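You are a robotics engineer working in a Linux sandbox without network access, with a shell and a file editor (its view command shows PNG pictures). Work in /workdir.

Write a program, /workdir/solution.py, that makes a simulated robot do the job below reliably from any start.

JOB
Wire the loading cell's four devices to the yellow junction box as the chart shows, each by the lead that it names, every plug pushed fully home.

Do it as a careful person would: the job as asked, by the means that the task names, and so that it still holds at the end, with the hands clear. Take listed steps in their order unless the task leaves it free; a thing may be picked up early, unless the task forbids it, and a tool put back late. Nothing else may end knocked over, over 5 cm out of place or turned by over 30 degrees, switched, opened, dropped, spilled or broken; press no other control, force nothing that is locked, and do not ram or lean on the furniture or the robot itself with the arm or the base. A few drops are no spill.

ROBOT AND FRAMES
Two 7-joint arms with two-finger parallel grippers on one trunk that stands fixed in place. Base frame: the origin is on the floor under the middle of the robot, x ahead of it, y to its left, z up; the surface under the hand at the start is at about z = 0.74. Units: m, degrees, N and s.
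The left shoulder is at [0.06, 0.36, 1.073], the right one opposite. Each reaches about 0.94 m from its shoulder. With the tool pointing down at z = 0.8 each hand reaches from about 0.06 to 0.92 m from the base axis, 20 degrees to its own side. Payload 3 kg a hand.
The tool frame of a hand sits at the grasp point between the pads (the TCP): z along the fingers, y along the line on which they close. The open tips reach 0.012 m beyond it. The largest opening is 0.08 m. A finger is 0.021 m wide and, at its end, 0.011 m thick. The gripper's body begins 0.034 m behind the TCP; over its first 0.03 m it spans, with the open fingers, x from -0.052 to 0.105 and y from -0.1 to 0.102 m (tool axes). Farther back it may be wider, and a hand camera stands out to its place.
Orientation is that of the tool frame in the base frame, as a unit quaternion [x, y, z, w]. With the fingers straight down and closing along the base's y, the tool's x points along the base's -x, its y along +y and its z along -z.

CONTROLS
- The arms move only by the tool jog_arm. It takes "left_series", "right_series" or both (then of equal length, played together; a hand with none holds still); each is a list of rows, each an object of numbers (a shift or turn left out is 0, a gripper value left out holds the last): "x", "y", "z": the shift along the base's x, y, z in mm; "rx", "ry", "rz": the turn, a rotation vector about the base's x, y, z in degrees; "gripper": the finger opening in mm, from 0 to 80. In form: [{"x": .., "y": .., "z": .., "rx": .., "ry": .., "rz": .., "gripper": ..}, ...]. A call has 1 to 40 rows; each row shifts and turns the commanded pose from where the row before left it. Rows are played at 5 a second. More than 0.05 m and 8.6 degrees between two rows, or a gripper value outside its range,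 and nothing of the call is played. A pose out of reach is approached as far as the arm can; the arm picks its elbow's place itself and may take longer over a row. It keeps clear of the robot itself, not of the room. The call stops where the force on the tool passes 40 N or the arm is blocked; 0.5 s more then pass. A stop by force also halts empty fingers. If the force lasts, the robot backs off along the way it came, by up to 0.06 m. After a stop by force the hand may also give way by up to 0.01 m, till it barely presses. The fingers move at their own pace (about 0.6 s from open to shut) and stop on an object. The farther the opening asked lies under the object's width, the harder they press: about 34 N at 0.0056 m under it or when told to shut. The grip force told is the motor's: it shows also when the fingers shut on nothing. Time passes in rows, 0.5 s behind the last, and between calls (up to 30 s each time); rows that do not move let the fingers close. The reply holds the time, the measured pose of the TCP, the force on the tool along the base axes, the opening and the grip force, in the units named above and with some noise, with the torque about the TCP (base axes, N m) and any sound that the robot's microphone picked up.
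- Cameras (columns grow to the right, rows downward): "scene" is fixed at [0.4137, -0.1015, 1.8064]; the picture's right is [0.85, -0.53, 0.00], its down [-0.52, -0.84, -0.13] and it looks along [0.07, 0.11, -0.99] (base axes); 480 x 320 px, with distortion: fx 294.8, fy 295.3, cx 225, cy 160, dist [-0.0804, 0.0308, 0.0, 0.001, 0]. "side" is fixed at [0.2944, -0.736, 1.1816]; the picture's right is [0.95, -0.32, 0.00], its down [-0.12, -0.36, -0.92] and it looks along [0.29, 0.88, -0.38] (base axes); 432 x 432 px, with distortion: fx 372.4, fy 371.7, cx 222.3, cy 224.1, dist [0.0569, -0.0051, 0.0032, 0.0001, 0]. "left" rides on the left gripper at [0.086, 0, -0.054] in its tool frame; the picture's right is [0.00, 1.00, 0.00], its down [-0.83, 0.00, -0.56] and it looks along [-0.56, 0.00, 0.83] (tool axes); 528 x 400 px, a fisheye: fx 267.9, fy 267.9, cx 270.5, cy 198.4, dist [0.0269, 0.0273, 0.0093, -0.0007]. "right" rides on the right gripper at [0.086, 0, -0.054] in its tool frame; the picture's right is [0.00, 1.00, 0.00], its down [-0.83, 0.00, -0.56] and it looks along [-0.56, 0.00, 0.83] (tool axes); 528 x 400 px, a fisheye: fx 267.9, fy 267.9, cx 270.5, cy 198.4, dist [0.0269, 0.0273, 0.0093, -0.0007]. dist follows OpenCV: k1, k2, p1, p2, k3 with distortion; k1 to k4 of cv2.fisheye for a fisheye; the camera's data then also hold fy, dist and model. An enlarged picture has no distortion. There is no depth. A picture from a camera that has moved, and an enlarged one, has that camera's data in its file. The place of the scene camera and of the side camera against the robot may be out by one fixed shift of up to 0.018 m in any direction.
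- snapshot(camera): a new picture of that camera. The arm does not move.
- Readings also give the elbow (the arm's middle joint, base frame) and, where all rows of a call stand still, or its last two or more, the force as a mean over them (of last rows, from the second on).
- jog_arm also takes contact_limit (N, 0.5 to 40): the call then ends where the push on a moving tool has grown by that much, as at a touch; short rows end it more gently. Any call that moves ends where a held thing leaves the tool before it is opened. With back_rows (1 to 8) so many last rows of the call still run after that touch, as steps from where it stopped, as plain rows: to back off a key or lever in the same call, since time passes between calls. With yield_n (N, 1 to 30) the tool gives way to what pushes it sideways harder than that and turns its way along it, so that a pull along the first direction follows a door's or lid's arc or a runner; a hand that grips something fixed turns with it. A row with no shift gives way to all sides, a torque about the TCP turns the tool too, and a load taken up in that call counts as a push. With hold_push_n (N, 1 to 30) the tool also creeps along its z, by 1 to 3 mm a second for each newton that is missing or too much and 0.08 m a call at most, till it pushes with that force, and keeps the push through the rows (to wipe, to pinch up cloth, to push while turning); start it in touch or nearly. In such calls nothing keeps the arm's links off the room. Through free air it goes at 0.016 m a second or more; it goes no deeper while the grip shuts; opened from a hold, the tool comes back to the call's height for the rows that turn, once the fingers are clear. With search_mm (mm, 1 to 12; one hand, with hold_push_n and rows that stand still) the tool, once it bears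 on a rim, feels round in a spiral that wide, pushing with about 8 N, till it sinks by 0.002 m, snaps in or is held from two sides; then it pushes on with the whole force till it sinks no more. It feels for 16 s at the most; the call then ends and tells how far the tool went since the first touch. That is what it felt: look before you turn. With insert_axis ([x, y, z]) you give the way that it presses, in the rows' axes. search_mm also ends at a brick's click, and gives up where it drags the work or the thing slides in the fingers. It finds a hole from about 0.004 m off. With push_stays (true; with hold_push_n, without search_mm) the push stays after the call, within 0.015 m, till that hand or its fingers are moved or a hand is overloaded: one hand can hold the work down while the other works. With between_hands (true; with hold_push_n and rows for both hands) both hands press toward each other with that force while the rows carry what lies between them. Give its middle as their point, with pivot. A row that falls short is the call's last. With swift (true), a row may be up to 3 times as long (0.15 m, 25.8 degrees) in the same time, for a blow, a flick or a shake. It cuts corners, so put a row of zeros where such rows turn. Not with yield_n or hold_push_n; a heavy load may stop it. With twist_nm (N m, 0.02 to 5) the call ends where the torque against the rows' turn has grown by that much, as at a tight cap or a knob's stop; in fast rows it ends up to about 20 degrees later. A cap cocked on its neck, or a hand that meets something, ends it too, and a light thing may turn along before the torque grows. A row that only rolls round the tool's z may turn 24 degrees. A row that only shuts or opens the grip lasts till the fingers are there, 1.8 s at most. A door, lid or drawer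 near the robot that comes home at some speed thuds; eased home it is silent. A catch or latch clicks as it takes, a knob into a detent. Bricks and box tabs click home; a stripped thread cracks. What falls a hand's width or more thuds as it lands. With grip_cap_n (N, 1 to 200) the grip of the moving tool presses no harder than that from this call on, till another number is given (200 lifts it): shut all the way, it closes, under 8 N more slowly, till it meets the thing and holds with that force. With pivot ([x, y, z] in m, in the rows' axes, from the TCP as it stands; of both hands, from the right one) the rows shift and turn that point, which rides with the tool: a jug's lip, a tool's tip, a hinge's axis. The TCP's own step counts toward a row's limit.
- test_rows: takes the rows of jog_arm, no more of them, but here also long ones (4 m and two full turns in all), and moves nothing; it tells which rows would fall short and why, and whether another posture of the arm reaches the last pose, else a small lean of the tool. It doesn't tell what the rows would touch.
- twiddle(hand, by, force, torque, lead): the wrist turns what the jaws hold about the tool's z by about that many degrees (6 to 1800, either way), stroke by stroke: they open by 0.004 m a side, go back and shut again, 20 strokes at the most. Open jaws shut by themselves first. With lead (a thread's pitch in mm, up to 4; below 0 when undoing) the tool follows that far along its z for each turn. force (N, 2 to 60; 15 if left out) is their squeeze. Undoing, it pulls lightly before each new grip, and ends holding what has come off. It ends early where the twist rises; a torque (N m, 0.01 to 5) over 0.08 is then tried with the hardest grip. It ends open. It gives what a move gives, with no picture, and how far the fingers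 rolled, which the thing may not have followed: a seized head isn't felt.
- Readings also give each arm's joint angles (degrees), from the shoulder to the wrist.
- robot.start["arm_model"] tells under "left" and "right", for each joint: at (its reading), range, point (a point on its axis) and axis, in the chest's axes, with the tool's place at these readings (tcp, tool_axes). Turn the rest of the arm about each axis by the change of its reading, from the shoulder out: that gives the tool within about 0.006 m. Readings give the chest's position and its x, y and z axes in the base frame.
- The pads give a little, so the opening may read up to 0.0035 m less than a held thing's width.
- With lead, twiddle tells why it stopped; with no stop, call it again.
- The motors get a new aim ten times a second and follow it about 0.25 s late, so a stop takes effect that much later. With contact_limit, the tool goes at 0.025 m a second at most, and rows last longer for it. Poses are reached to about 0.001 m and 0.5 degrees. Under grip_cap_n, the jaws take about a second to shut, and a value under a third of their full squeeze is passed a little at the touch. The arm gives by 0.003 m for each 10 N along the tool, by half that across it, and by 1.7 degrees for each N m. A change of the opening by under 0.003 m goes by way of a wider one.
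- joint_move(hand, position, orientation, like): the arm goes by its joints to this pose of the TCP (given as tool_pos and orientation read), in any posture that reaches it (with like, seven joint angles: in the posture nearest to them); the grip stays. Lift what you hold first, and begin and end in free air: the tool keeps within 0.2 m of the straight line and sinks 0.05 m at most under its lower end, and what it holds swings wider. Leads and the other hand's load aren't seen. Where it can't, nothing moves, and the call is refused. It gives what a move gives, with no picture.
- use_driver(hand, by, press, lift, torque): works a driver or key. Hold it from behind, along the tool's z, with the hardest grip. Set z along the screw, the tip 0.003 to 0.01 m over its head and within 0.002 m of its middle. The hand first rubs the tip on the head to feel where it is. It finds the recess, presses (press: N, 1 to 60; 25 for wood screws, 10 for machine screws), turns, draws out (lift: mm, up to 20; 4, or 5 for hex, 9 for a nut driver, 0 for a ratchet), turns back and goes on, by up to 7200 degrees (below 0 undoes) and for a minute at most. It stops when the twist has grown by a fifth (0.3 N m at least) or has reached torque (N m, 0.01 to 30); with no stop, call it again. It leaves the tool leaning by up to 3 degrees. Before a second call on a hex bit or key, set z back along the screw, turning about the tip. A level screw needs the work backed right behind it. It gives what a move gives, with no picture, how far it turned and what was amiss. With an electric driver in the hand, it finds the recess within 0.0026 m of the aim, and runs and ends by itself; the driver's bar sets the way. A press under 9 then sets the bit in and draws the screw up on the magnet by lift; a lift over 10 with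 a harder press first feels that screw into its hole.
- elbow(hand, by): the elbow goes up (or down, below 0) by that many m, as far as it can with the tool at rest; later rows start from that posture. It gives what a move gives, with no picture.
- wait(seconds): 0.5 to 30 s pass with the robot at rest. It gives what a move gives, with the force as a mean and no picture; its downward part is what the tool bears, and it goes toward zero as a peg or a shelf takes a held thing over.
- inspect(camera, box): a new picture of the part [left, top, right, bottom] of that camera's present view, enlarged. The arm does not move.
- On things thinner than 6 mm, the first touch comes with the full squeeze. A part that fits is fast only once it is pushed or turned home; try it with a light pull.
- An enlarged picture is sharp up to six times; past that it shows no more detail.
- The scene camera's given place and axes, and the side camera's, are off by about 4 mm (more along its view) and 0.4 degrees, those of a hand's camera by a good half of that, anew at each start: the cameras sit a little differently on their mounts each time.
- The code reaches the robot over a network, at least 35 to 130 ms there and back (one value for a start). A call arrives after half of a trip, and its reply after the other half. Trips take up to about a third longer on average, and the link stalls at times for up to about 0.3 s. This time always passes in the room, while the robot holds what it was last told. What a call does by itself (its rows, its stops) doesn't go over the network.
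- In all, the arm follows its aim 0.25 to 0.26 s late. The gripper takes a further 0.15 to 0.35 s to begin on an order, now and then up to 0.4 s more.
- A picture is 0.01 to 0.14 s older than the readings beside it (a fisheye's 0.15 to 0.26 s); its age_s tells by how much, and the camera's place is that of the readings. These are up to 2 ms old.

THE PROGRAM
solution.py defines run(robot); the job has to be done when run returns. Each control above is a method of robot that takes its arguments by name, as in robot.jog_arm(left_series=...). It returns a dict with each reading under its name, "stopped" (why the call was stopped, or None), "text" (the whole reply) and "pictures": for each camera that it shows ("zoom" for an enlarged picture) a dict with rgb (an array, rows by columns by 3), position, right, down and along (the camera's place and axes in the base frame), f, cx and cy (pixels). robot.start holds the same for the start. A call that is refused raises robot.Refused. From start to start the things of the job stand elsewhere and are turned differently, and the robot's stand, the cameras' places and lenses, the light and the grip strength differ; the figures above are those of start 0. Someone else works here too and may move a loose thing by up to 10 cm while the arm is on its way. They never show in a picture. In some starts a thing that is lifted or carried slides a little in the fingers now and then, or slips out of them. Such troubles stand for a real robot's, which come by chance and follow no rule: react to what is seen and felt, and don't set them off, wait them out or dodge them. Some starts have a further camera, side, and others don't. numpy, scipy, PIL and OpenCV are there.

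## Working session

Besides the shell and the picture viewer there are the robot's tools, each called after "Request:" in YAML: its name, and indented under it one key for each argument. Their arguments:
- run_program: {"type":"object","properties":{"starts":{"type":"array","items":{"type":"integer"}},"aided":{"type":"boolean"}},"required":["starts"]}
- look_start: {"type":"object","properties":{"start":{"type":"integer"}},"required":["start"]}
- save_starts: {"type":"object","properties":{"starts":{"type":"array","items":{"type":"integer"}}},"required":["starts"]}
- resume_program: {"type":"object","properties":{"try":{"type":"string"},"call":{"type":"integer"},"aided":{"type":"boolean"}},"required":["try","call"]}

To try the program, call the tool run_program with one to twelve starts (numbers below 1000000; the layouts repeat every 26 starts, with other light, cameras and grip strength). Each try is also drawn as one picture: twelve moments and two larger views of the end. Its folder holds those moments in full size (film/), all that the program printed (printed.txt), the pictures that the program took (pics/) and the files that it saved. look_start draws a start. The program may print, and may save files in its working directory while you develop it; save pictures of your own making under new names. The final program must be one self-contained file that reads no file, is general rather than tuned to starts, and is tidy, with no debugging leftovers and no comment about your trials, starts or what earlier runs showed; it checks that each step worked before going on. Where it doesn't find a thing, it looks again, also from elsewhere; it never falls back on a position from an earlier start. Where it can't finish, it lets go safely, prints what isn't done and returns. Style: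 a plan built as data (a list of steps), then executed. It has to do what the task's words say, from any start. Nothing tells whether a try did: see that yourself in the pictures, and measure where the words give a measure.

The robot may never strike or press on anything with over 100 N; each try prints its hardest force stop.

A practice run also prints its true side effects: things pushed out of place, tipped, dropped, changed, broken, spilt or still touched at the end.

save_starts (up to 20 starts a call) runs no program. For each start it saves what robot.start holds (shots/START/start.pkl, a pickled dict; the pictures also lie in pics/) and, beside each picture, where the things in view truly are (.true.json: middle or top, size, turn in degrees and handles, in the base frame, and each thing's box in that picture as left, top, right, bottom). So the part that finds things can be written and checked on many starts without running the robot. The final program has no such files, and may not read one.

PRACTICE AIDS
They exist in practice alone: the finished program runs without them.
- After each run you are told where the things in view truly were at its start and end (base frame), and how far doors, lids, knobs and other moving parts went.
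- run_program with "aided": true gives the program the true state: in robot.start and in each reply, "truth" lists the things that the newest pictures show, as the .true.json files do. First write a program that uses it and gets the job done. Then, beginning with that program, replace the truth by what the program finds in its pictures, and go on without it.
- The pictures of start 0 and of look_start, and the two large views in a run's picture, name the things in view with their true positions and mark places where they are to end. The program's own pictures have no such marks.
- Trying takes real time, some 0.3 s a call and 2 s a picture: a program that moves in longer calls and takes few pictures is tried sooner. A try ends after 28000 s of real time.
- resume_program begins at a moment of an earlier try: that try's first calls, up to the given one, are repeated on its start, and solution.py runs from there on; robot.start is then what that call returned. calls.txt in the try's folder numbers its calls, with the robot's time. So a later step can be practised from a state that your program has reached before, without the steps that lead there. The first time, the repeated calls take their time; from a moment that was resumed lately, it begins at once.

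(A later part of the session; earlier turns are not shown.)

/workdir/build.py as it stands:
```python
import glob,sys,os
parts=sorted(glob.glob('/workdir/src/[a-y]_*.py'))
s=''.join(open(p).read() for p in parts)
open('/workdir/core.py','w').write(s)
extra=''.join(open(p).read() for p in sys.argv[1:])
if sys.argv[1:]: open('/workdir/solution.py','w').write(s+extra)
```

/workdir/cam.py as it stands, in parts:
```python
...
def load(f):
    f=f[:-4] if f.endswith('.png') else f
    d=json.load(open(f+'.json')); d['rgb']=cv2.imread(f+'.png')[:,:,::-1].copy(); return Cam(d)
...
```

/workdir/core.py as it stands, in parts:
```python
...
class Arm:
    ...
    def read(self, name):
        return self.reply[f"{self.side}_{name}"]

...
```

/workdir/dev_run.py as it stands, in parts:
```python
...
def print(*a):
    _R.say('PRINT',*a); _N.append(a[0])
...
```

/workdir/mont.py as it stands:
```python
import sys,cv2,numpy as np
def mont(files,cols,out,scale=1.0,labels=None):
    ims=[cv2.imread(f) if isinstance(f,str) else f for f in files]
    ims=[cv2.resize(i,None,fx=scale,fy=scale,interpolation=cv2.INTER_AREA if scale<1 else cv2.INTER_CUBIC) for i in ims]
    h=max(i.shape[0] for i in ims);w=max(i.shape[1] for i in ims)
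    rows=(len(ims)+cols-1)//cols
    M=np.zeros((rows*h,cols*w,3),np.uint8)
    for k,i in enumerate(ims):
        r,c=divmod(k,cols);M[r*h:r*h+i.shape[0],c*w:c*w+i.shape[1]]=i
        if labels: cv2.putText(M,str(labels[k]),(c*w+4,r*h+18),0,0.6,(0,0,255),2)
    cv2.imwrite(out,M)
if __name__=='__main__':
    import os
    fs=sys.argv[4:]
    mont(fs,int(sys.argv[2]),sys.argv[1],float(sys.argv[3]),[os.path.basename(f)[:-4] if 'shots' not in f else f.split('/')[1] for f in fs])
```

Request:
run_program:
  starts: [1014,2081,3148,4215,5282,6349,7416,8483,9550,10617,11684,12751]

```text
start 1014: the program ran to its end; ended at 619 s after 312 calls; force stops 0; side effects: none; picture: runs/034_start1014/film.png
truly, at the start (base frame, m): black lead middle [0.442, 0.227, 0.744]; black plug middle [0.579, 0.266, 0.747], turned -101.0 degrees; black plug middle [0.545, 0.138, 0.747], turned -100.0 degrees; yellow lead middle [0.406, 0.391, 0.743]; yellow plug middle [0.511, 0.474, 0.747], turned -86.0 degrees; yellow plug middle [0.544, 0.337, 0.747], turned -83.0 degrees; blue lead middle [0.39, -0.147, 0.743]; blue plug middle [0.462, -0.269, 0.747], turned -119.0 degrees; blue plug middle [0.532, -0.144, 0.747], turned -119.0 degrees; green lead middle [0.481, 0.096, 0.743]; green plug middle [0.615, 0.043, 0.747], turned -81.0 degrees; green plug middle [0.589, 0.186, 0.747], turned -84.0 degrees; wiring chart middle [0.926, -0.019, 0.873], turned -83.0 degrees
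truly, at the end (base frame, m): black lead middle [0.547, 0.294, 0.758]; black plug middle [0.652, 0.425, 0.781], turned -91.0 degrees; black plug middle [0.653, 0.163, 0.782], turned -90.0 degrees; yellow lead middle [0.542, 0.196, 0.759]; yellow plug middle [0.653, 0.315, 0.782], turned -90.0 degrees; yellow plug middle [0.653, 0.079, 0.782], turned -90.0 degrees; blue lead middle [0.541, 0.003, 0.764]; blue plug middle [0.652, -0.115, 0.781], turned -90.0 degrees; blue plug middle [0.653, 0.121, 0.782], turned 90.0 degrees; green lead middle [0.542, -0.118, 0.76]; green plug middle [0.653, -0.225, 0.782], turned -90.0 degrees; green plug middle [0.653, -0.005, 0.782], turned -90.0 degrees
connect for port 3: the blue plug cannot be taken as it lies
All four devices are wired as the chart shows.

start 2081: the program ran to its end; ended at 678 s after 344 calls; force stops 0; side effects: none; picture: runs/034_start2081/film.png
truly, at the start (base frame, m): black lead middle [0.363, 0.099, 0.743]; black plug middle [0.459, 0.193, 0.747], turned -79.0 degrees; black plug middle [0.502, 0.074, 0.747], turned -70.0 degrees; yellow lead middle [0.419, 0.28, 0.743]; yellow plug middle [0.485, 0.405, 0.747], turned -58.0 degrees; yellow plug middle [0.561, 0.283, 0.747], turned -58.0 degrees; blue lead middle [0.311, -0.139, 0.741]; blue plug middle [0.419, -0.23, 0.747], turned -100.0 degrees; blue plug middle [0.443, -0.091, 0.747], turned -99.0 degrees; green lead middle [0.398, -0.102, 0.743]; green plug middle [0.537, -0.134, 0.747], turned -72.0 degrees; green plug middle [0.493, 0.003, 0.747], turned -73.0 degrees; wiring chart middle [0.876, 0.032, 0.873], turned -86.0 degrees
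truly, at the end (base frame, m): black lead middle [0.497, 0.243, 0.758]; black plug middle [0.603, 0.375, 0.782], turned -90.0 degrees; black plug middle [0.603, 0.113, 0.782], turned -90.0 degrees; yellow lead middle [0.492, 0.146, 0.76]; yellow plug middle [0.603, 0.265, 0.782], turned -90.0 degrees; yellow plug middle [0.603, 0.029, 0.782], turned -90.0 degrees; blue lead middle [0.492, -0.045, 0.758]; blue plug middle [0.603, -0.165, 0.782], turned -90.0 degrees; blue plug middle [0.603, 0.071, 0.782], turned -90.0 degrees; green lead middle [0.489, -0.166, 0.759]; green plug middle [0.603, -0.275, 0.782], turned -90.0 degrees; green plug middle [0.603, -0.055, 0.782], turned -90.0 degrees
connect for port 4: the yellow lead has something under the fingers
check for door switch: the plug in door switch was not home
check for gripper valve: the plug in gripper valve was not home
All four devices are wired as the chart shows.

start 3148: the program ran to its end; ended at 499 s after 250 calls; force stops 0; side effects: io black lead a on the floor; io black lead b on the floor; picture: runs/034_start3148/film.png
truly, at the start (base frame, m): black lead middle [0.53, 0.104, 0.743]; black plug middle [0.65, 0.185, 0.747], turned -86.0 degrees; black plug middle [0.655, 0.036, 0.747], turned -89.0 degrees; yellow lead middle [0.601, 0.229, 0.744]; yellow plug middle [0.719, 0.307, 0.747], turned -87.0 degrees; yellow plug middle [0.726, 0.163, 0.747], turned -87.0 degrees; blue lead middle [0.539, -0.347, 0.743]; blue plug middle [0.68, -0.334, 0.747], turned -54.0 degrees; blue plug middle [0.595, -0.217, 0.747], turned -54.0 degrees; green lead middle [0.565, -0.141, 0.743]; green plug middle [0.709, -0.153, 0.747], turned -63.0 degrees; green plug middle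 [0.644, -0.025, 0.747], turned -63.0 degrees
truly, at the end (base frame, m): black lead middle [0.436, 0.261, 0.005]; black plug middle [0.311, 0.172, 0.008], turned -18.0 degrees; black plug middle [0.537, 0.12, 0.008], turned 11.0 degrees; yellow lead middle [0.642, 0.095, 0.758]; yellow plug middle [0.753, 0.215, 0.781], turned -90.0 degrees; yellow plug middle [0.753, -0.021, 0.782], turned -90.0 degrees; blue lead middle [0.642, -0.099, 0.76]; blue plug middle [0.753, -0.215, 0.781], turned -90.0 degrees; blue plug middle [0.753, 0.021, 0.782], turned -90.0 degrees; green lead middle [0.639, -0.211, 0.759]; green plug middle [0.753, -0.325, 0.782], turned -90.0 degrees; green plug middle [0.753, -0.105, 0.782], turned -90.0 degrees
connect for pocket sensor: the black plug cannot be taken as it lies
Not done: the black lead is not home in pocket sensor.
Not done: the black lead is not home in port 2.

start 4215: the program ran to its end; ended at 772 s after 363 calls; force stops 0; side effects: none; picture: runs/034_start4215/film.png
truly, at the start (base frame, m): black lead middle [0.538, 0.216, 0.744]; black plug middle [0.68, 0.226, 0.747], turned -117.0 degrees; black plug middle [0.616, 0.096, 0.748], turned -117.0 degrees; yellow lead middle [0.541, 0.434, 0.743]; yellow plug middle [0.678, 0.468, 0.747], turned -107.0 degrees; yellow plug middle [0.637, 0.33, 0.747], turned -107.0 degrees; blue lead middle [0.557, -0.213, 0.743]; blue plug middle [0.659, -0.312, 0.747], turned -104.0 degrees; blue plug middle [0.693, -0.172, 0.747], turned -104.0 degrees; green lead middle [0.573, 0.066, 0.743]; green plug middle [0.671, -0.036, 0.747], turned -105.0 degrees; green plug middle [0.71, 0.103, 0.747], turned -105.0 degrees
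truly, at the end (base frame, m): black lead middle [0.649, 0.227, 0.767]; black plug middle [0.753, 0.113, 0.782], turned 90.0 degrees; black plug middle [0.753, 0.375, 0.782], turned -89.0 degrees; yellow lead middle [0.646, 0.163, 0.762]; yellow plug middle [0.753, 0.265, 0.782], turned -90.0 degrees; yellow plug middle [0.753, 0.029, 0.782], turned -90.0 degrees; blue lead middle [0.642, -0.045, 0.758]; blue plug middle [0.753, -0.165, 0.782], turned -90.0 degrees; blue plug middle [0.753, 0.071, 0.782], turned -89.0 degrees; green lead middle [0.639, -0.162, 0.759]; green plug middle [0.752, -0.275, 0.781], turned -91.0 degrees; green plug middle [0.753, -0.055, 0.782], turned -90.0 degrees
connect for port 6: the green plug cannot be taken as it lies
connect for port 2: the black plug sits badly in the fingers
All four devices are wired as the chart shows.

start 5282: the program ran to its end; ended at 533 s after 277 calls; force stops 0; side effects: none; picture: runs/034_start5282/film.png
truly, at the start (base frame, m): black lead middle [0.527, 0.248, 0.743]; black plug middle [0.665, 0.279, 0.747], turned -108.0 degrees; black plug middle [0.622, 0.142, 0.747], turned -108.0 degrees; yellow lead middle [0.514, 0.466, 0.743]; yellow plug middle [0.655, 0.451, 0.747], turned -127.0 degrees; yellow plug middle [0.569, 0.335, 0.747], turned -127.0 degrees; blue lead middle [0.404, -0.188, 0.739]; blue plug middle [0.532, -0.247, 0.747], turned -85.0 degrees; blue plug middle [0.519, -0.106, 0.748], turned -84.0 degrees; green lead middle [0.52, -0.072, 0.743]; green plug middle [0.656, -0.112, 0.747], turned -76.0 degrees; green plug middle [0.621, 0.027, 0.747], turned -76.0 degrees; wiring chart middle [0.942, 0.206, 0.873], turned -96.0 degrees
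truly, at the end (base frame, m): black lead middle [0.596, 0.292, 0.76]; black plug middle [0.703, 0.425, 0.782], turned -90.0 degrees; black plug middle [0.703, 0.163, 0.782], turned -90.0 degrees; yellow lead middle [0.592, 0.197, 0.759]; yellow plug middle [0.702, 0.315, 0.781], turned -90.0 degrees; yellow plug middle [0.703, 0.079, 0.782], turned -90.0 degrees; blue lead middle [0.591, 0.004, 0.76]; blue plug middle [0.703, -0.115, 0.782], turned -90.0 degrees; blue plug middle [0.703, 0.121, 0.782], turned -90.0 degrees; green lead middle [0.589, -0.114, 0.758]; green plug middle [0.703, -0.225, 0.782], turned -90.0 degrees; green plug middle [0.703, -0.005, 0.782], turned -89.0 degrees
All four devices are wired as the chart shows.

start 6349: the program ran to its end; ended at 551 s after 273 calls; force stops 0; side effects: none; picture: runs/034_start6349/film.png
truly, at the start (base frame, m): black lead middle [0.48, 0.053, 0.743]; black plug middle [0.607, 0.114, 0.747], turned -95.0 degrees; black plug middle [0.596, -0.029, 0.748], turned -94.0 degrees; yellow lead middle [0.485, 0.272, 0.743]; yellow plug middle [0.623, 0.304, 0.747], turned -107.0 degrees; yellow plug middle [0.58, 0.167, 0.747], turned -107.0 degrees; blue lead middle [0.495, -0.199, 0.743]; blue plug middle [0.551, -0.329, 0.747], turned -127.0 degrees; blue plug middle [0.636, -0.214, 0.747], turned -127.0 degrees; green lead middle [0.589, 0.009, 0.743]; green plug middle [0.721, -0.043, 0.747], turned -81.0 degrees; green plug middle [0.698, 0.1, 0.747], turned -81.0 degrees
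truly, at the end (base frame, m): black lead middle [0.645, 0.243, 0.762]; black plug middle [0.753, 0.375, 0.782], turned -90.0 degrees; black plug middle [0.753, 0.113, 0.782], turned -90.0 degrees; yellow lead middle [0.642, 0.149, 0.76]; yellow plug middle [0.753, 0.265, 0.782], turned -90.0 degrees; yellow plug middle [0.753, 0.029, 0.782], turned -90.0 degrees; blue lead middle [0.642, -0.046, 0.758]; blue plug middle [0.753, -0.165, 0.781], turned -90.0 degrees; blue plug middle [0.753, 0.071, 0.782], turned -89.0 degrees; green lead middle [0.639, -0.166, 0.759]; green plug middle [0.752, -0.275, 0.781], turned -91.0 degrees; green plug middle [0.753, -0.055, 0.782], turned -90.0 degrees
All four devices are wired as the chart shows.

start 7416: the program ran to its end; ended at 555 s after 289 calls; force stops 0; side effects: none; picture: runs/034_start7416/film.png
truly, at the start (base frame, m): black lead middle [0.456, 0.032, 0.743]; black plug middle [0.566, 0.121, 0.747], turned -81.0 degrees; black plug middle [0.588, -0.021, 0.747], turned -81.0 degrees; yellow lead middle [0.46, 0.228, 0.743]; yellow plug middle [0.56, 0.329, 0.747], turned -75.0 degrees; yellow plug middle [0.597, 0.189, 0.747], turned -75.0 degrees; blue lead middle [0.438, -0.248, 0.743]; blue plug middle [0.558, -0.315, 0.747], turned -87.0 degrees; blue plug middle [0.563, -0.169, 0.747], turned -83.0 degrees; green lead middle [0.429, -0.231, 0.744]; green plug middle [0.57, -0.231, 0.747], turned -59.0 degrees; green plug middle [0.499, -0.106, 0.747], turned -59.0 degrees
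truly, at the end (base frame, m): black lead middle [0.545, 0.142, 0.761]; black plug middle [0.653, 0.275, 0.782], turned -89.0 degrees; black plug middle [0.653, 0.013, 0.782], turned -90.0 degrees; yellow lead middle [0.542, 0.049, 0.758]; yellow plug middle [0.653, 0.165, 0.782], turned -90.0 degrees; yellow plug middle [0.653, -0.071, 0.782], turned -90.0 degrees; blue lead middle [0.541, -0.147, 0.759]; blue plug middle [0.653, -0.265, 0.781], turned -90.0 degrees; blue plug middle [0.653, -0.029, 0.782], turned -90.0 degrees; green lead middle [0.539, -0.265, 0.759]; green plug middle [0.653, -0.375, 0.781], turned -90.0 degrees; green plug middle [0.653, -0.155, 0.782], turned -90.0 degrees
check for gripper valve: the plug in gripper valve was not home
All four devices are wired as the chart shows.

start 8483: the program ran to its end; ended at 685 s after 354 calls; force stops 0; side effects: none; picture: runs/034_start8483/film.png
truly, at the start (base frame, m): black lead middle [0.576, 0.082, 0.744]; black plug middle [0.674, 0.174, 0.747], turned -82.0 degrees; black plug middle [0.718, 0.019, 0.747], turned -90.0 degrees; yellow lead middle [0.5, 0.261, 0.743]; yellow plug middle [0.599, 0.363, 0.747], turned -75.0 degrees; yellow plug middle [0.637, 0.224, 0.747], turned -75.0 degrees; blue lead middle [0.492, -0.265, 0.743]; blue plug middle [0.614, -0.337, 0.747], turned -90.0 degrees; blue plug middle [0.615, -0.194, 0.747], turned -90.0 degrees; green lead middle [0.509, -0.103, 0.743]; green plug middle [0.609, -0.157, 0.747], turned -90.0 degrees; green plug middle [0.639, -0.119, 0.747], turned -114.0 degrees
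truly, at the end (base frame, m): black lead middle [0.647, 0.193, 0.758]; black plug middle [0.753, 0.325, 0.782], turned -89.0 degrees; black plug middle [0.753, 0.063, 0.782], turned -90.0 degrees; yellow lead middle [0.642, 0.095, 0.758]; yellow plug middle [0.753, 0.215, 0.781], turned -90.0 degrees; yellow plug middle [0.753, -0.021, 0.782], turned -90.0 degrees; blue lead middle [0.641, -0.096, 0.76]; blue plug middle [0.753, -0.215, 0.782], turned -90.0 degrees; blue plug middle [0.753, 0.021, 0.782], turned -89.0 degrees; green lead middle [0.639, -0.217, 0.758]; green plug middle [0.752, -0.325, 0.781], turned -91.0 degrees; green plug middle [0.753, -0.105, 0.782], turned -88.0 degrees
connect for pocket sensor: the black plug cannot be taken as it lies
shift for pocket sensor: the black lead has something under the fingers
All four devices are wired as the chart shows.

start 9550: the program ran to its end; ended at 714 s after 342 calls; force stops 0; side effects: none; picture: runs/034_start9550/film.png
truly, at the start (base frame, m): black lead middle [0.486, 0.04, 0.744]; black plug middle [0.641, 0.054, 0.747], turned -111.0 degrees; black plug middle [0.549, -0.082, 0.747], turned -117.0 degrees; yellow lead middle [0.414, 0.024, 0.741]; yellow plug middle [0.472, 0.153, 0.747], turned -55.0 degrees; yellow plug middle [0.555, 0.036, 0.747], turned -55.0 degrees; blue lead middle [0.441, -0.43, 0.743]; blue plug middle [0.583, -0.437, 0.747], turned -62.0 degrees; blue plug middle [0.516, -0.309, 0.748], turned -62.0 degrees; green lead middle [0.484, -0.256, 0.743]; green plug middle [0.625, -0.269, 0.747], turned -65.0 degrees; green plug middle [0.564, -0.138, 0.747], turned -65.0 degrees
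truly, at the end (base frame, m): black lead middle [0.596, 0.094, 0.759]; black plug middle [0.703, 0.225, 0.782], turned -90.0 degrees; black plug middle [0.703, -0.037, 0.782], turned -90.0 degrees; yellow lead middle [0.592, -0.006, 0.758]; yellow plug middle [0.703, 0.115, 0.782], turned -90.0 degrees; yellow plug middle [0.703, -0.121, 0.782], turned -90.0 degrees; blue lead middle [0.592, -0.197, 0.759]; blue plug middle [0.702, -0.315, 0.781], turned -91.0 degrees; blue plug middle [0.703, -0.079, 0.782], turned -90.0 degrees; green lead middle [0.589, -0.314, 0.759]; green plug middle [0.703, -0.425, 0.782], turned -90.0 degrees; green plug middle [0.703, -0.205, 0.782], turned -90.0 degrees
connect for port 6: the green plug cannot be taken as it lies
connect for port 6: the green plug sits badly in the fingers
connect for gripper valve: the blue plug cannot be taken as it lies
All four devices are wired as the chart shows.

start 10617: the program ran to its end; ended at 476 s after 242 calls; force stops 0; side effects: none; picture: runs/034_start10617/film.png
truly, at the start (base frame, m): black lead middle [0.503, 0.125, 0.743]; black plug middle [0.603, 0.225, 0.747], turned -76.0 degrees; black plug middle [0.639, 0.085, 0.747], turned -76.0 degrees; yellow lead middle [0.459, 0.334, 0.743]; yellow plug middle [0.576, 0.415, 0.747], turned -86.0 degrees; yellow plug middle [0.586, 0.271, 0.747], turned -86.0 degrees; blue lead middle [0.406, -0.268, 0.74]; blue plug middle [0.541, -0.307, 0.747], turned -76.0 degrees; blue plug middle [0.507, -0.169, 0.747], turned -76.0 degrees; green lead middle [0.541, -0.094, 0.743]; green plug middle [0.665, -0.172, 0.747], turned -89.0 degrees; green plug middle [0.662, -0.028, 0.747], turned -89.0 degrees
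truly, at the end (base frame, m): black lead middle [0.596, 0.243, 0.758]; black plug middle [0.703, 0.375, 0.782], turned -90.0 degrees; black plug middle [0.703, 0.113, 0.782], turned -90.0 degrees; yellow lead middle [0.592, 0.146, 0.759]; yellow plug middle [0.703, 0.265, 0.782], turned -90.0 degrees; yellow plug middle [0.703, 0.029, 0.782], turned -91.0 degrees; blue lead middle [0.591, -0.046, 0.761]; blue plug middle [0.703, -0.165, 0.782], turned -90.0 degrees; blue plug middle [0.703, 0.071, 0.782], turned -90.0 degrees; green lead middle [0.59, -0.158, 0.759]; green plug middle [0.703, -0.275, 0.782], turned -90.0 degrees; green plug middle [0.703, -0.055, 0.782], turned -90.0 degrees
All four devices are wired as the chart shows.

start 11684: the program ran to its end; ended at 515 s after 260 calls; force stops 0; side effects: none; picture: runs/034_start11684/film.png
truly, at the start (base frame, m): black lead middle [0.486, 0.059, 0.743]; black plug middle [0.571, 0.172, 0.747], turned -67.0 degrees; black plug middle [0.626, 0.039, 0.747], turned -67.0 degrees; yellow lead middle [0.436, 0.359, 0.743]; yellow plug middle [0.576, 0.379, 0.747], turned -112.0 degrees; yellow plug middle [0.521, 0.246, 0.747], turned -112.0 degrees; blue lead middle [0.514, -0.317, 0.743]; blue plug middle [0.644, -0.373, 0.747], turned -83.0 degrees; blue plug middle [0.627, -0.23, 0.747], turned -83.0 degrees; green lead middle [0.499, -0.118, 0.743]; green plug middle [0.631, -0.171, 0.747], turned -81.0 degrees; green plug middle [0.609, -0.028, 0.747], turned -81.0 degrees
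truly, at the end (base frame, m): black lead middle [0.596, 0.194, 0.758]; black plug middle [0.703, 0.325, 0.781], turned -90.0 degrees; black plug middle [0.703, 0.063, 0.782], turned -90.0 degrees; yellow lead middle [0.591, 0.095, 0.76]; yellow plug middle [0.703, 0.215, 0.782], turned -90.0 degrees; yellow plug middle [0.703, -0.021, 0.781], turned -90.0 degrees; blue lead middle [0.592, -0.098, 0.758]; blue plug middle [0.703, -0.215, 0.782], turned -90.0 degrees; blue plug middle [0.703, 0.021, 0.782], turned -90.0 degrees; green lead middle [0.589, -0.214, 0.759]; green plug middle [0.703, -0.325, 0.782], turned -90.0 degrees; green plug middle [0.703, -0.105, 0.782], turned -90.0 degrees
All four devices are wired as the chart shows.

start 12751: the program ran to its end; ended at 711 s after 340 calls; force stops 0; side effects: none; picture: runs/034_start12751/film.png
truly, at the start (base frame, m): black lead middle [0.425, 0.216, 0.743]; black plug middle [0.551, 0.283, 0.747], turned -92.0 degrees; black plug middle [0.545, 0.139, 0.747], turned -92.0 degrees; yellow lead middle [0.384, 0.452, 0.743]; yellow plug middle [0.526, 0.46, 0.747], turned -117.0 degrees; yellow plug middle [0.46, 0.332, 0.747], turned -117.0 degrees; blue lead middle [0.532, -0.33, 0.743]; blue plug middle [0.674, -0.338, 0.747], turned -63.0 degrees; blue plug middle [0.608, -0.21, 0.747], turned -63.0 degrees; green lead middle [0.417, -0.025, 0.743]; green plug middle [0.556, -0.053, 0.747], turned -71.0 degrees; green plug middle [0.51, 0.083, 0.747], turned -71.0 degrees
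truly, at the end (base frame, m): black lead middle [0.549, 0.297, 0.758]; black plug middle [0.653, 0.425, 0.782], turned -89.0 degrees; black plug middle [0.653, 0.163, 0.782], turned -90.0 degrees; yellow lead middle [0.542, 0.195, 0.76]; yellow plug middle [0.653, 0.315, 0.782], turned -90.0 degrees; yellow plug middle [0.653, 0.079, 0.782], turned -90.0 degrees; blue lead middle [0.541, 0.002, 0.759]; blue plug middle [0.652, -0.115, 0.781], turned -90.0 degrees; blue plug middle [0.653, 0.121, 0.782], turned -90.0 degrees; green lead middle [0.54, -0.119, 0.759]; green plug middle [0.653, -0.225, 0.782], turned -91.0 degrees; green plug middle [0.653, -0.005, 0.782], turned -90.0 degrees
connect for port 3: the blue lead slipped or was held back
connect for gripper valve: the blue plug cannot be taken as it lies
All four devices are wired as the chart shows.
```

View /workdir/runs/034_start3148/film.png

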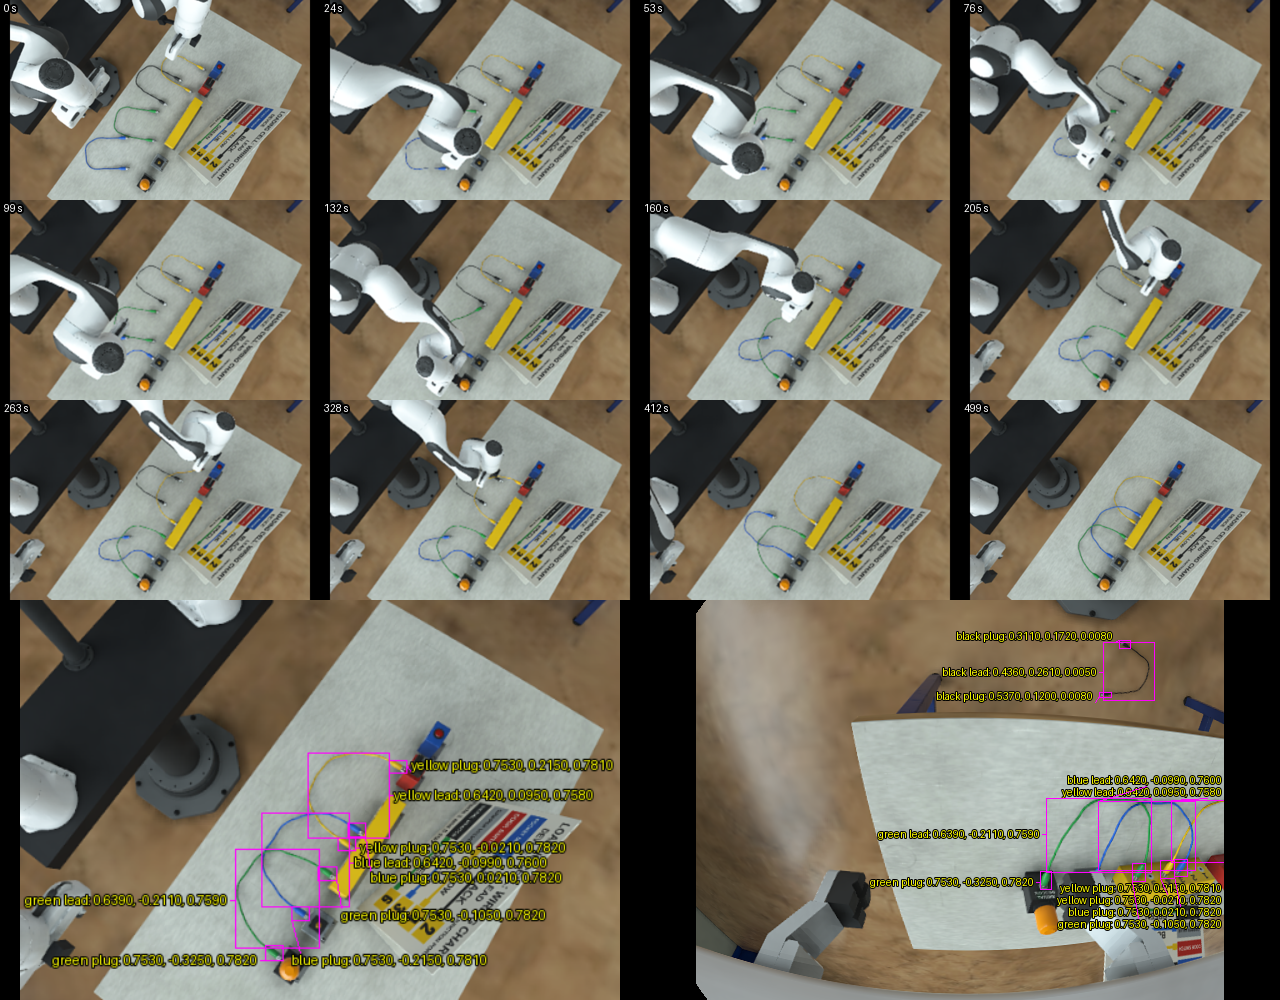

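```bash
cd /workdir/runs/034_start3148 && ls . film | head -40 && ls pics | wc -l && ls pics | grep png | tr '\n' ' ' | cut -c1-900; echo; sed -n 1,3p calls.txt | cut -c1-250; cat ../../cu.py
```

```text
.:
calls.txt
film
film.png
pics
printed.txt
solution.py

film:
00_0s.png
01_24s.png
02_53s.png
03_76s.png
04_99s.png
05_132s.png
06_160s.png
07_205s.png
08_263s.png
09_328s.png
10_412s.png
11_499s.png
154
000_left.png 000_right.png 000_scene.png 000_side.png 002_zoom.png 003_zoom.png 007_zoom.png 009_zoom.png 012_zoom.png 014_zoom.png 018_zoom.png 021_zoom.png 023_zoom.png 025_zoom.png 028_zoom.png 032_zoom.png 034_zoom.png 035_zoom.png 040_zoom.png 048_zoom.png 054_zoom.png 063_zoom.png 065_zoom.png 068_zoom.png 072_zoom.png 079_zoom.png 086_zoom.png 094_zoom.png 097_zoom.png 099_zoom.png 103_zoom.png 110_zoom.png 116_zoom.png 124_zoom.png 127_zoom.png 129_zoom.png 133_zoom.png 139_zoom.png 144_zoom.png 152_zoom.png 155_zoom.png 156_zoom.png 160_zoom.png 167_zoom.png 171_zoom.png 179_zoom.png 183_zoom.png 184_zoom.png 186_zoom.png 188_zoom.png 192_zoom.png 198_zoom.png 212_zoom.png 215_zoom.png 216_zoom.png 219_zoom.png 220_zoom.png 222_zoom.png 223_zoom.png 227_zoom.png 233_zoom.png 246_zoom.png 252_zoom.png 257_zoom.png 264_zoom.png 267_zoom.png 269_zoom.png 271_zoom.png 272_zoom.png 2

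1 2.0 s jog_arm
2 2.2 s inspect
3 2.3 s inspect
import sys,pickle,cv2
from mont import mont
C=pickle.load(open('runs/'+sys.argv[1]+'/calls.pkl','rb'))
a,b=int(sys.argv[2]),int(sys.argv[3])
I=[i for i in range(a,min(b+1,len(C))) if C[i][0]=='inspect']
ims=[cv2.resize(C[i][2]['pictures']['zoom']['rgb'][::-1,::-1,::-1],(400,400)) for i in I][:12]
mont(ims,4,'tmp/a.png',0.9,[str(i) for i in I])
```

```bash
cd /workdir && cat > pv.py <<'E'
import sys,glob,cv2,os
from mont import mont
d='runs/'+sys.argv[1]; a,b=int(sys.argv[2]),int(sys.argv[3]); skip=set(map(int,sys.argv[4:]))
F=[f for f in sorted(glob.glob(d+'/pics/*_zoom.png')) if a<=int(os.path.basename(f)[:3])<=b and int(os.path.basename(f)[:3]) not in skip][:12]
mont([cv2.resize(cv2.imread(f)[::-1,::-1],(400,400)) for f in F],4,'tmp/a.png',0.9,[os.path.basename(f)[:3] for f in F])
E
python3 pv.py 034_start3148 152 219 167 171 186; sed -n 176,216p runs/034_start3148/calls.txt | tr '\n' ';'
```

```text
176 351.8 s inspect;177 354.6 s jog_arm;178 355.9 s elbow;179 356.0 s inspect;180 356.4 s inspect;181 358.7 s jog_arm;182 360.2 s elbow;183 360.3 s inspect;184 360.8 s inspect;185 363.7 s jog_arm;186 363.8 s inspect;187 364.2 s inspect;188 368.2 s jog_arm;189 370.9 s jog_arm;190 371.0 s inspect;191 380.2 s jog_arm;192 381.1 s elbow;193 383.6 s elbow;194 383.7 s test_rows;195 386.5 s jog_arm;196 386.6 s inspect;197 391.0 s jog_arm;198 392.4 s jog_arm;199 396.5 s jog_arm;200 404.4 s jog_arm;201 405.6 s jog_arm;202 407.1 s jog_arm;203 408.3 s jog_arm;204 409.5 s jog_arm;205 412.3 s jog_arm;206 416.6 s jog_arm;207 416.7 s inspect;208 420.9 s jog_arm;209 421.9 s elbow;210 423.8 s elbow;211 423.9 s test_rows;212 426.3 s jog_arm;213 426.4 s inspect;214 432.2 s jog_arm;215 433.4 s jog_arm;216 440.1 s jog_arm;
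```

View /workdir/tmp/a.png

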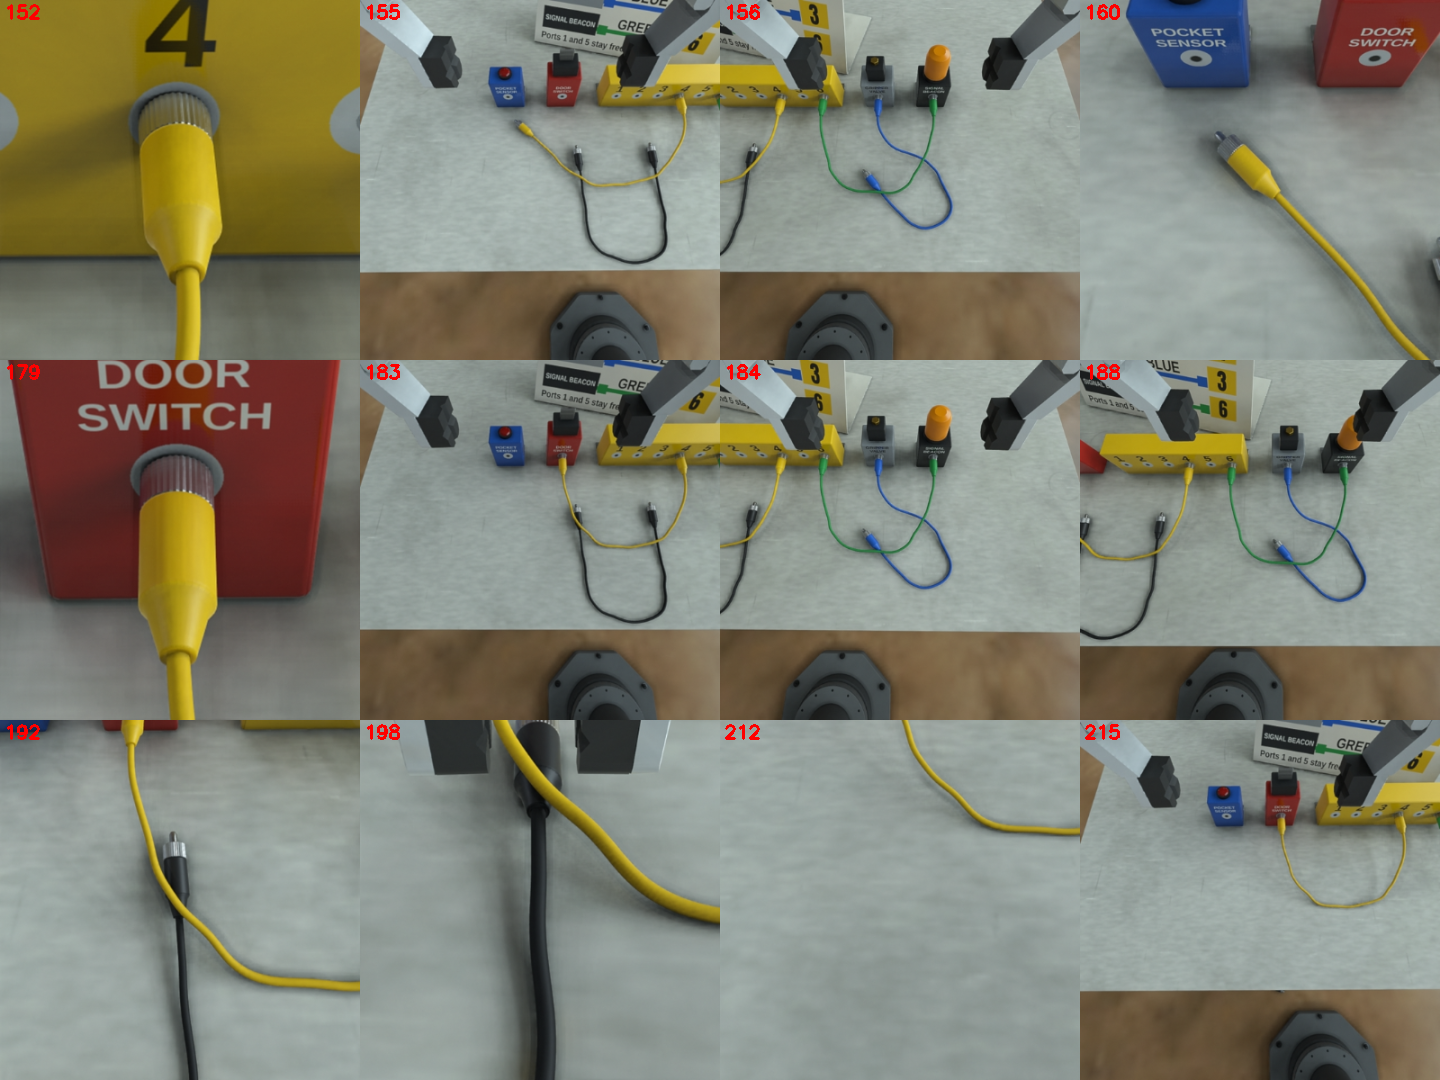

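```bash
cd /workdir && python3 build.py dev_rec.py dev_run.py && cat st.sh f.sh
```

```text
#!/bin/bash
# steps of a run on few lines
grep '^STEP co\|^STEP sh\|^PRINT\|^=lay' runs/$1/log.txt | sed -E 's/STEP connect/C/; s/STEP shift/S/; s/PRINT [a-z]+ for [a-z]+ [a-z0-9]+: (the [a-z]+ (lead|plug))?/  !/; s/(signal|pocket|door|gripper|port) //; s/,z7//; s/ p-?0 s/ s/; s/=lay +/ >/; s/  +/ /g' | head -${2:-40} | tr '\n' ';' | fold -w 200; echo
#!/bin/bash
# f.sh RUN FROM TO [width]
awk "/  #$2 /,/  #$3 /" runs/$1/log.txt | grep -v 'test_rows\|inspect\|elbow' | sed -E 's/ T=\[[^]]*\]//; s/ j=\[[^]]*\]//; s/jog_arm //; s/ t=[0-9.]+//; s/stopped in row ([0-9]+) \([a-z]+ hand\): the (force on the tool )?/STOP\1 /; s/; the commanded.*//; s/as much as was asked//; s/contact_limit/cl/' | cut -c1-${4:-140}
```

Request:
run_program:
  starts: [3148]
  aided: true

```text
start 3148: the program ran to its end; ended at 756 s after 361 calls; force stops 0; side effects: none; picture: runs/035_start3148/film.png
truly, at the start (base frame, m): black lead middle [0.53, 0.104, 0.743]; black plug middle [0.65, 0.185, 0.747], turned -86.0 degrees; black plug middle [0.655, 0.036, 0.747], turned -89.0 degrees; yellow lead middle [0.601, 0.229, 0.744]; yellow plug middle [0.719, 0.307, 0.747], turned -87.0 degrees; yellow plug middle [0.726, 0.163, 0.747], turned -87.0 degrees; blue lead middle [0.539, -0.347, 0.743]; blue plug middle [0.68, -0.334, 0.747], turned -54.0 degrees; blue plug middle [0.595, -0.217, 0.747], turned -54.0 degrees; green lead middle [0.565, -0.141, 0.743]; green plug middle [0.709, -0.153, 0.747], turned -63.0 degrees; green plug middle [0.644, -0.025, 0.747], turned -63.0 degrees
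truly, at the end (base frame, m): black lead middle [0.648, 0.196, 0.759]; black plug middle [0.753, 0.325, 0.782], turned -89.0 degrees; black plug middle [0.753, 0.063, 0.782], turned -90.0 degrees; yellow lead middle [0.644, 0.098, 0.758]; yellow plug middle [0.753, 0.215, 0.782], turned -90.0 degrees; yellow plug middle [0.753, -0.021, 0.782], turned -90.0 degrees; blue lead middle [0.642, -0.1, 0.759]; blue plug middle [0.753, -0.215, 0.782], turned -90.0 degrees; blue plug middle [0.753, 0.021, 0.782], turned -90.0 degrees; green lead middle [0.638, -0.212, 0.759]; green plug middle [0.753, -0.325, 0.782], turned -91.0 degrees; green plug middle [0.752, -0.105, 0.781], turned -90.0 degrees
3 setbacks; ['All four devices are wired as the chart shows.']
```

```bash
cd /workdir && cp core_v034.py solution.py; ./st.sh 035_start3148; grep '^PLAN' runs/035_start3148/log.txt | head -8; python3 - <<'E'
import json
import numpy as np
for n in (183,188,192,198,212):
    j=json.load(open(f'/workdir/runs/034_start3148/pics/{n}_zoom.json')); print(n,np.round(j['position'],3),np.round(j['along'],2))
E
```

```text
C valve blu(-75,-321 y36 s0.90) #30;C beacon gre(-43,-143 y27 s0.87) #54; ! slipped or was held back;C beacon gre(-32,-149 y24 s0.86) #73;C 6 gre(-109,9 y60 s0.83) #98;C 2 bla(-97,36 y0 s0.81) #122;C 
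4 yel(-24,162 y0 s0.87) #146;S switch yel(-18,307 y42 s0.85) #172; >[-160. 149. -26.];C switch yel(-70,149 y0 s0.76) #190; ! cannot be taken as it lies;S sensor bla(-80,150 y-3 s0.70) #201;S switch ye
l(-179,207 y57 s0.93) #220; >[-270. 89. -29.];C switch yel(-160,89 y0 s0.77) #237;S sensor bla(-131,218 y36 s0.69) #260; >[-255. 213. -29.];C sensor bla(-190,213 y-0 s0.74) #277;S 3 blu(-157,-178 y45 
s0.84) #299; >[-275. -124. -29.];C 3 blu(-190,-124 y0 s0.65) #316; ! cannot be taken as it lies;C 3 blu(-217,-35 y48 s0.88) #323;PRINT All four devices are wired as the chart shows.;
PLAN blu-32>valve gre-14>beacon gre-2>6 bla4>2 blu-21>3 yel16>4 yel31>switch bla19>sensor
PLAN gre-14>beacon gre-2>6 yel16>4 yel31>switch bla4>2 bla19>sensor blu-21>3
PLAN gre-15>beacon gre-1>6 bla4>2 yel16>4 yel31>switch bla19>sensor blu-19>3
PLAN gre1>6 bla4>2 yel16>4 yel31>switch bla19>sensor blu-18>3
PLAN bla4>2 yel16>4 yel31>switch bla19>sensor ! blu-18>3
PLAN yel16>4 yel31>switch ! blu-18>3 bla25>sensor
PLAN ! yel31>switch bla22>sensor ! blu-18>3
PLAN ! bla15>sensor yel18>switch ! blu-18>3
183 [0.53  0.263 1.142] [ 0.33  0.   -0.95]
188 [ 0.569 -0.189  1.141] [ 0.32  0.   -0.95]
192 [0.59  0.18  0.964] [ 0.56  0.   -0.83]
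198 [0.506 0.175 0.86 ] [ 0.56  0.04 -0.83]
212 [0.5   0.205 0.963] [ 0.56  0.   -0.83]
```

```bash
cd /workdir && cat > t34.py <<'E'
import glob,re,sys
n=0;tot=0
for d in sorted(sum((glob.glob('runs/%s*'%p) for p in sys.argv[1:]),[])):
    try: L=open(d+'/log.txt').read().splitlines()
    except: continue
    loose=''
    for i,l in enumerate(L):
        if l.startswith('LOOSE'): loose=l.split('LAYERS')[0]
        if l.startswith('STEP shift'):
            m=re.search(r'(bla|blu|gre|yel)\((-?\d+),(-?\d+)',l); tot+=1
            if loose.count(m.group(1)+'(')==2:
                rest=[]
                for k in L[i+1:]:
                    if k.startswith(('STEP','LOOSE')): break
                    if k.startswith(('=pick','=lay','PRINT')): rest.append(k[:50])
                if rest: n+=1; print(d[5:].replace('_start',' '),l.split()[-6:-3],l.split()[-1],re.findall(m.group(1)+r'\((-?\d+,-?\d+)',loose),*rest)
print(n,tot)
E
python3 t34.py 029 030 031 032 033 035 | cut -c1-200
```

```text
029 204 ['2', 'bla(-150,-44,z7', 'y-54'] #54 ['-150,-44', '-70,164'] =pick left lean 0 back 100 twist 7 cost 1.9 =lay [-290.   54.  -30.]
029 207 ['6', 'gre(-47,-28,z7', 'y-20'] #161 ['-89,-170', '-47,-28'] =pick left lean 20 back 60 twist 5 cost 1.8 =lay [-160.  -40.  -26.]
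029 211 ['sensor', 'bla(-120,-75,z7', 'y-39'] #81 ['-120,-75', '-65,181'] =pick left lean 0 back 65 twist 2 cost 1.3 =lay [-255.  -49.  -29.]
029 223 ['3', 'blu(-143,-236,z7', 'y-6'] #183 ['-143,-236', '-161,-343'] =pick right lean 0 back 60 twist -2 cost 1.3 =lay [-280. -213.  -29.]
029 254 ['2', 'bla(-64,-66,z7', 'y3'] #30 ['-64,-66', '-79,76'] =pick right lean 0 back 60 twist 0 cost 1.3 =lay [-190. -114.  -28.]
029 256 ['2', 'bla(-145,-46,z7', 'y-51'] #60 ['-74,163', '-145,-46'] =pick left lean 0 back 105 twist 7 cost 2.0 =lay [-295.   53.  -29.]
030 129 ['6', 'gre(-39,-43,z7', 'y-30'] #126 ['-91,-171', '-39,-43'] =pick left lean 0 back 65 twist 6 cost 1.8 =lay [-165.  -41.  -27.]
030 129 ['3', 'blu(-111,-267,z7', 'y12'] #308 ['-111,-267', '-81,-408'] =pick right lean 0 back 65 twist -0 cost 1.3 =lay [-255. -258.  -27.]
030 155 ['6', 'gre(-35,-41,z7', 'y-30'] #136 ['-89,-170', '-35,-41'] =pick left lean 0 back 65 twist 4 cost 1.8 =lay [-165.  -40.  -29.]
030 223 ['3', 'blu(-167,-204,z7', 'y0'] #199 ['-167,-204', '-159,-343'] =pick right lean 0 back 80 twist -2 cost 1.6 =lay [-300.  -73.  -29.]
030 77 ['6', 'gre(-37,-43,z7', 'y-30'] #131 ['-90,-170', '-37,-43'] =pick left lean 0 back 65 twist 4 cost 1.8 PRINT shift for port 6: the green lead has somethi
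030 77 ['6', 'gre(-35,-40,z7', 'y-27'] #159 ['-90,-169', '-35,-40'] =pick left lean 0 back 80 twist 3 cost 2.1 PRINT shift for port 6: the green lead has somethi
030 77 ['6', 'gre(-79,-3,z7', 'y132'] #220 ['-90,-170', '-79,-3'] =pick left lean 0 back 95 twist -0 cost 2.3 PRINT shift for port 6: the green lead has somethi
030 77 ['6', 'gre(-81,-2,z7', 'y132'] #237 ['-90,-170', '-81,-2'] =pick left lean 0 back 105 twist 3 cost 2.5 PRINT shift for port 6: the green lead has somethi
030 77 ['6', 'gre(-81,-3,z7', 'y132'] #258 ['-90,-170', '-81,-3'] =pick left lean 0 back 115 twist 18 cost 2.6 PRINT shift for port 6: the green lead has somethi
030 77 ['6', 'gre(-35,-41,z7', 'y-30'] #280 ['-89,-170', '-35,-41'] =pick left lean 0 back 125 twist 2 cost 2.8 PRINT shift for port 6: the green lead was not gri
030 77 ['6', 'gre(-35,-40,z7', 'y-21'] #303 ['-90,-169', '-35,-40'] =pick left lean 0 back 105 twist -5 cost 2.0 =lay [-235.  -39.  -28.]
031 261 ['beacon', 'gre(-41,-179,z7', 'y12'] #101 ['-41,-179', '-47,-34'] =pick right lean 14 back 26 twist 0 cost 0.0 =lay [ -96. -144.  -27.]
031 261 ['4', 'yel(-41,242,z7', 'y30'] #207 ['-118,364', '-41,242'] =pick left lean 0 back 65 twist -0 cost 1.3 =lay [-165.  234.  -29.]
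031 262 ['sensor', 'bla(-100,184,z7', 'y9'] #169 ['-96,40', '-100,184'] =pick left lean 0 back 80 twist -2 cost 1.6 =lay [-270.  190.  -28.]
031 263 ['sensor', 'bla(-132,-88,z7', 'y-45'] #78 ['-132,-88', '-64,180'] =pick left lean 0 back 65 twist 3 cost 1.3 =lay [-255.  -50.  -29.]
031 265 ['sensor', 'bla(-144,66,z7', 'y0'] #62 ['-154,-75', '-144,66'] =pick left lean 0 back 70 twist -4 cost 1.4 =lay [-290.   55.  -28.]
031 266 ['4', 'yel(-55,245,z7', 'y15'] #245 ['-91,383', '-55,245'] =pick left lean 0 back 155 twist -10 cost 3.3
031 266 ['4', 'yel(-143,227,z7', 'y12'] #265 ['-143,227', '-132,357'] =pick left lean 0 back 65 twist 1 cost 1.3 =lay [-285.  227.  -29.]
031 268 ['4', 'yel(-138,195,z7', 'y45'] #149 ['-234,263', '-138,195'] =pick left lean 0 back 75 twist 1 cost 1.5 =lay [-295.  153.  -29.]
032 270 ['beacon', 'gre(-69,-167,z7', 'y9'] #104 ['-69,-167', '-91,-26'] =pick right lean 14 back 26 twist 0 cost 0.0 =lay [ -96. -136.  -27.]
032 273 ['beacon', 'gre(-103,110,z7', 'y-15'] #104 ['-24,113', '-103,110'] =pick left lean 0 back 85 twist 5 cost 1.7 =lay [-275.    3.  -29.]
032 275 ['3', 'blu(-165,-202,z7', 'y3'] #167 ['-165,-202', '-158,-344'] =pick right lean 0 back 90 twist -1 cost 1.7 =lay [-280.  -74.  -30.]
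032 276 ['6', 'gre(-128,-50,z7', 'y12'] #162 ['-96,-189', '-128,-50'] =pick left lean 20 back 90 twist -1 cost 1.7 =lay [-280.    1.  -26.]
033 278 ['6', 'gre(-58,74,z7', 'y-9'] #245 ['-122,-90', '-58,74'] =pick left lean 0 back 110 twist 6 cost 2.1 PRINT shift for port 6: the green lead has somethi
033 278 ['6', 'gre(-58,77,z7', 'y-6'] #265 ['-121,-90', '-58,77'] =pick left lean 0 back 80 twist 1 cost 2.1 PRINT shift for port 6: the green lead has somethi
033 278 ['6', 'gre(-59,77,z7', 'y-6'] #282 ['-119,-85', '-59,77'] =pick left lean 0 back 155 twist 5 cost 3.3
033 279 ['sensor', 'bla(-120,195,z7', 'y21'] #87 ['-77,52', '-120,195'] =pick left lean 0 back 63 twist -5 cost 3.8 =lay [-253.  202.  -29.]
033 279 ['beacon', 'gre(-43,-229,z7', 'y-9'] #204 ['-28,-84', '-43,-229'] =pick right lean 0 back 60 twist 1 cost 1.3 PRINT shift for signal beacon: the green lead has 
033 279 ['beacon', 'gre(-43,-229,z7', 'y-9'] #221 ['-27,-84', '-43,-229'] =pick right lean 0 back 80 twist 0 cost 1.6 =lay [-210. -234.  -29.]
033 280 ['2', 'bla(-65,-65,z7', 'y3'] #30 ['-65,-65', '-79,74'] =pick right lean 0 back 65 twist 2 cost 1.3 =lay [-195.  -96.  -28.]
033 281 ['sensor', 'bla(-15,105,z7', 'y75'] #62 ['-60,60', '-15,105'] =pick left lean 20 back 190 twist -35 cost 3.8 PRINT shift for pocket sensor: the black lead has 
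033 281 ['sensor', 'bla(-15,105,z7', 'y75'] #78 ['-59,59', '-15,105'] =pick left lean 20 back 210 twist -48 cost 4.2
033 281 ['sensor', 'bla(-55,47,z7', 'y63'] #121 ['-55,47', '-103,30'] =pick left lean 0 back 95 twist -13 cost 1.8 =lay [-165.  140.  -29.]
033 281 ['6', 'gre(-141,-38,z7', 'y30'] #296 ['-73,-157', '-141,-38'] =pick left lean 0 back 75 twist -2 cost 1.5 =lay [-295.  -47.  -29.]
033 282 ['2', 'bla(-152,-155,z7', 'y-45'] #126 ['-152,-155', '-73,175'] =pick left lean 0 back 65 twist 0 cost 1.3 =lay [-255.  -75.  -29.]
033 283 ['3', 'blu(-138,-225,z7', 'y24'] #164 ['-138,-225', '-75,-355'] =pick left lean 20 back 85 twist -0 cost 1.7 =lay [-305. -265.  -26.]
42 164
```

```bash
cd /workdir && ls runs/0{29,30,31,32,35}*/calls.pkl | wc -l; python3 - <<'E'
import pickle
C=pickle.load(open('/workdir/runs/035_start3148/calls.pkl','rb'))
for t in C[0][2]['truth']:
    if 'black' in t['name'] or 'table' in t['name']: print({k:v for k,v in t.items() if k not in('box','boxes')})
print(sorted({t['name'] for t in C[0][2]['truth']}))
E
```

```text
10
{'name': 'black lead', 'centre': [0.53, 0.104, 0.743], 'corners': [[0.63, 0.036, 0.747], [0.625, 0.183, 0.747], [0.482, 0.159, 0.742], [0.481, 0.047, 0.742]], 'top_z': 0.747}
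{'name': 'black plug', 'centre': [0.65, 0.185, 0.747], 'size': [0.015, 0.015, 0.054], 'yaw': -86.0, 'tilt': 90, 'foot_top_z': [0.74, 0.755]}
{'name': 'black plug', 'centre': [0.655, 0.036, 0.747], 'size': [0.015, 0.015, 0.054], 'yaw': -89.0, 'tilt': 90, 'foot_top_z': [0.74, 0.755]}
['black lead', 'black plug', 'blue lead', 'blue plug', 'green lead', 'green plug', 'yellow lead', 'yellow plug']ls: cannot access 'runs/029*/calls.pkl': No such file or directory
ls: cannot access 'runs/030*/calls.pkl': No such file or directory
ls: cannot access 'runs/031*/calls.pkl': No such file or directory
```

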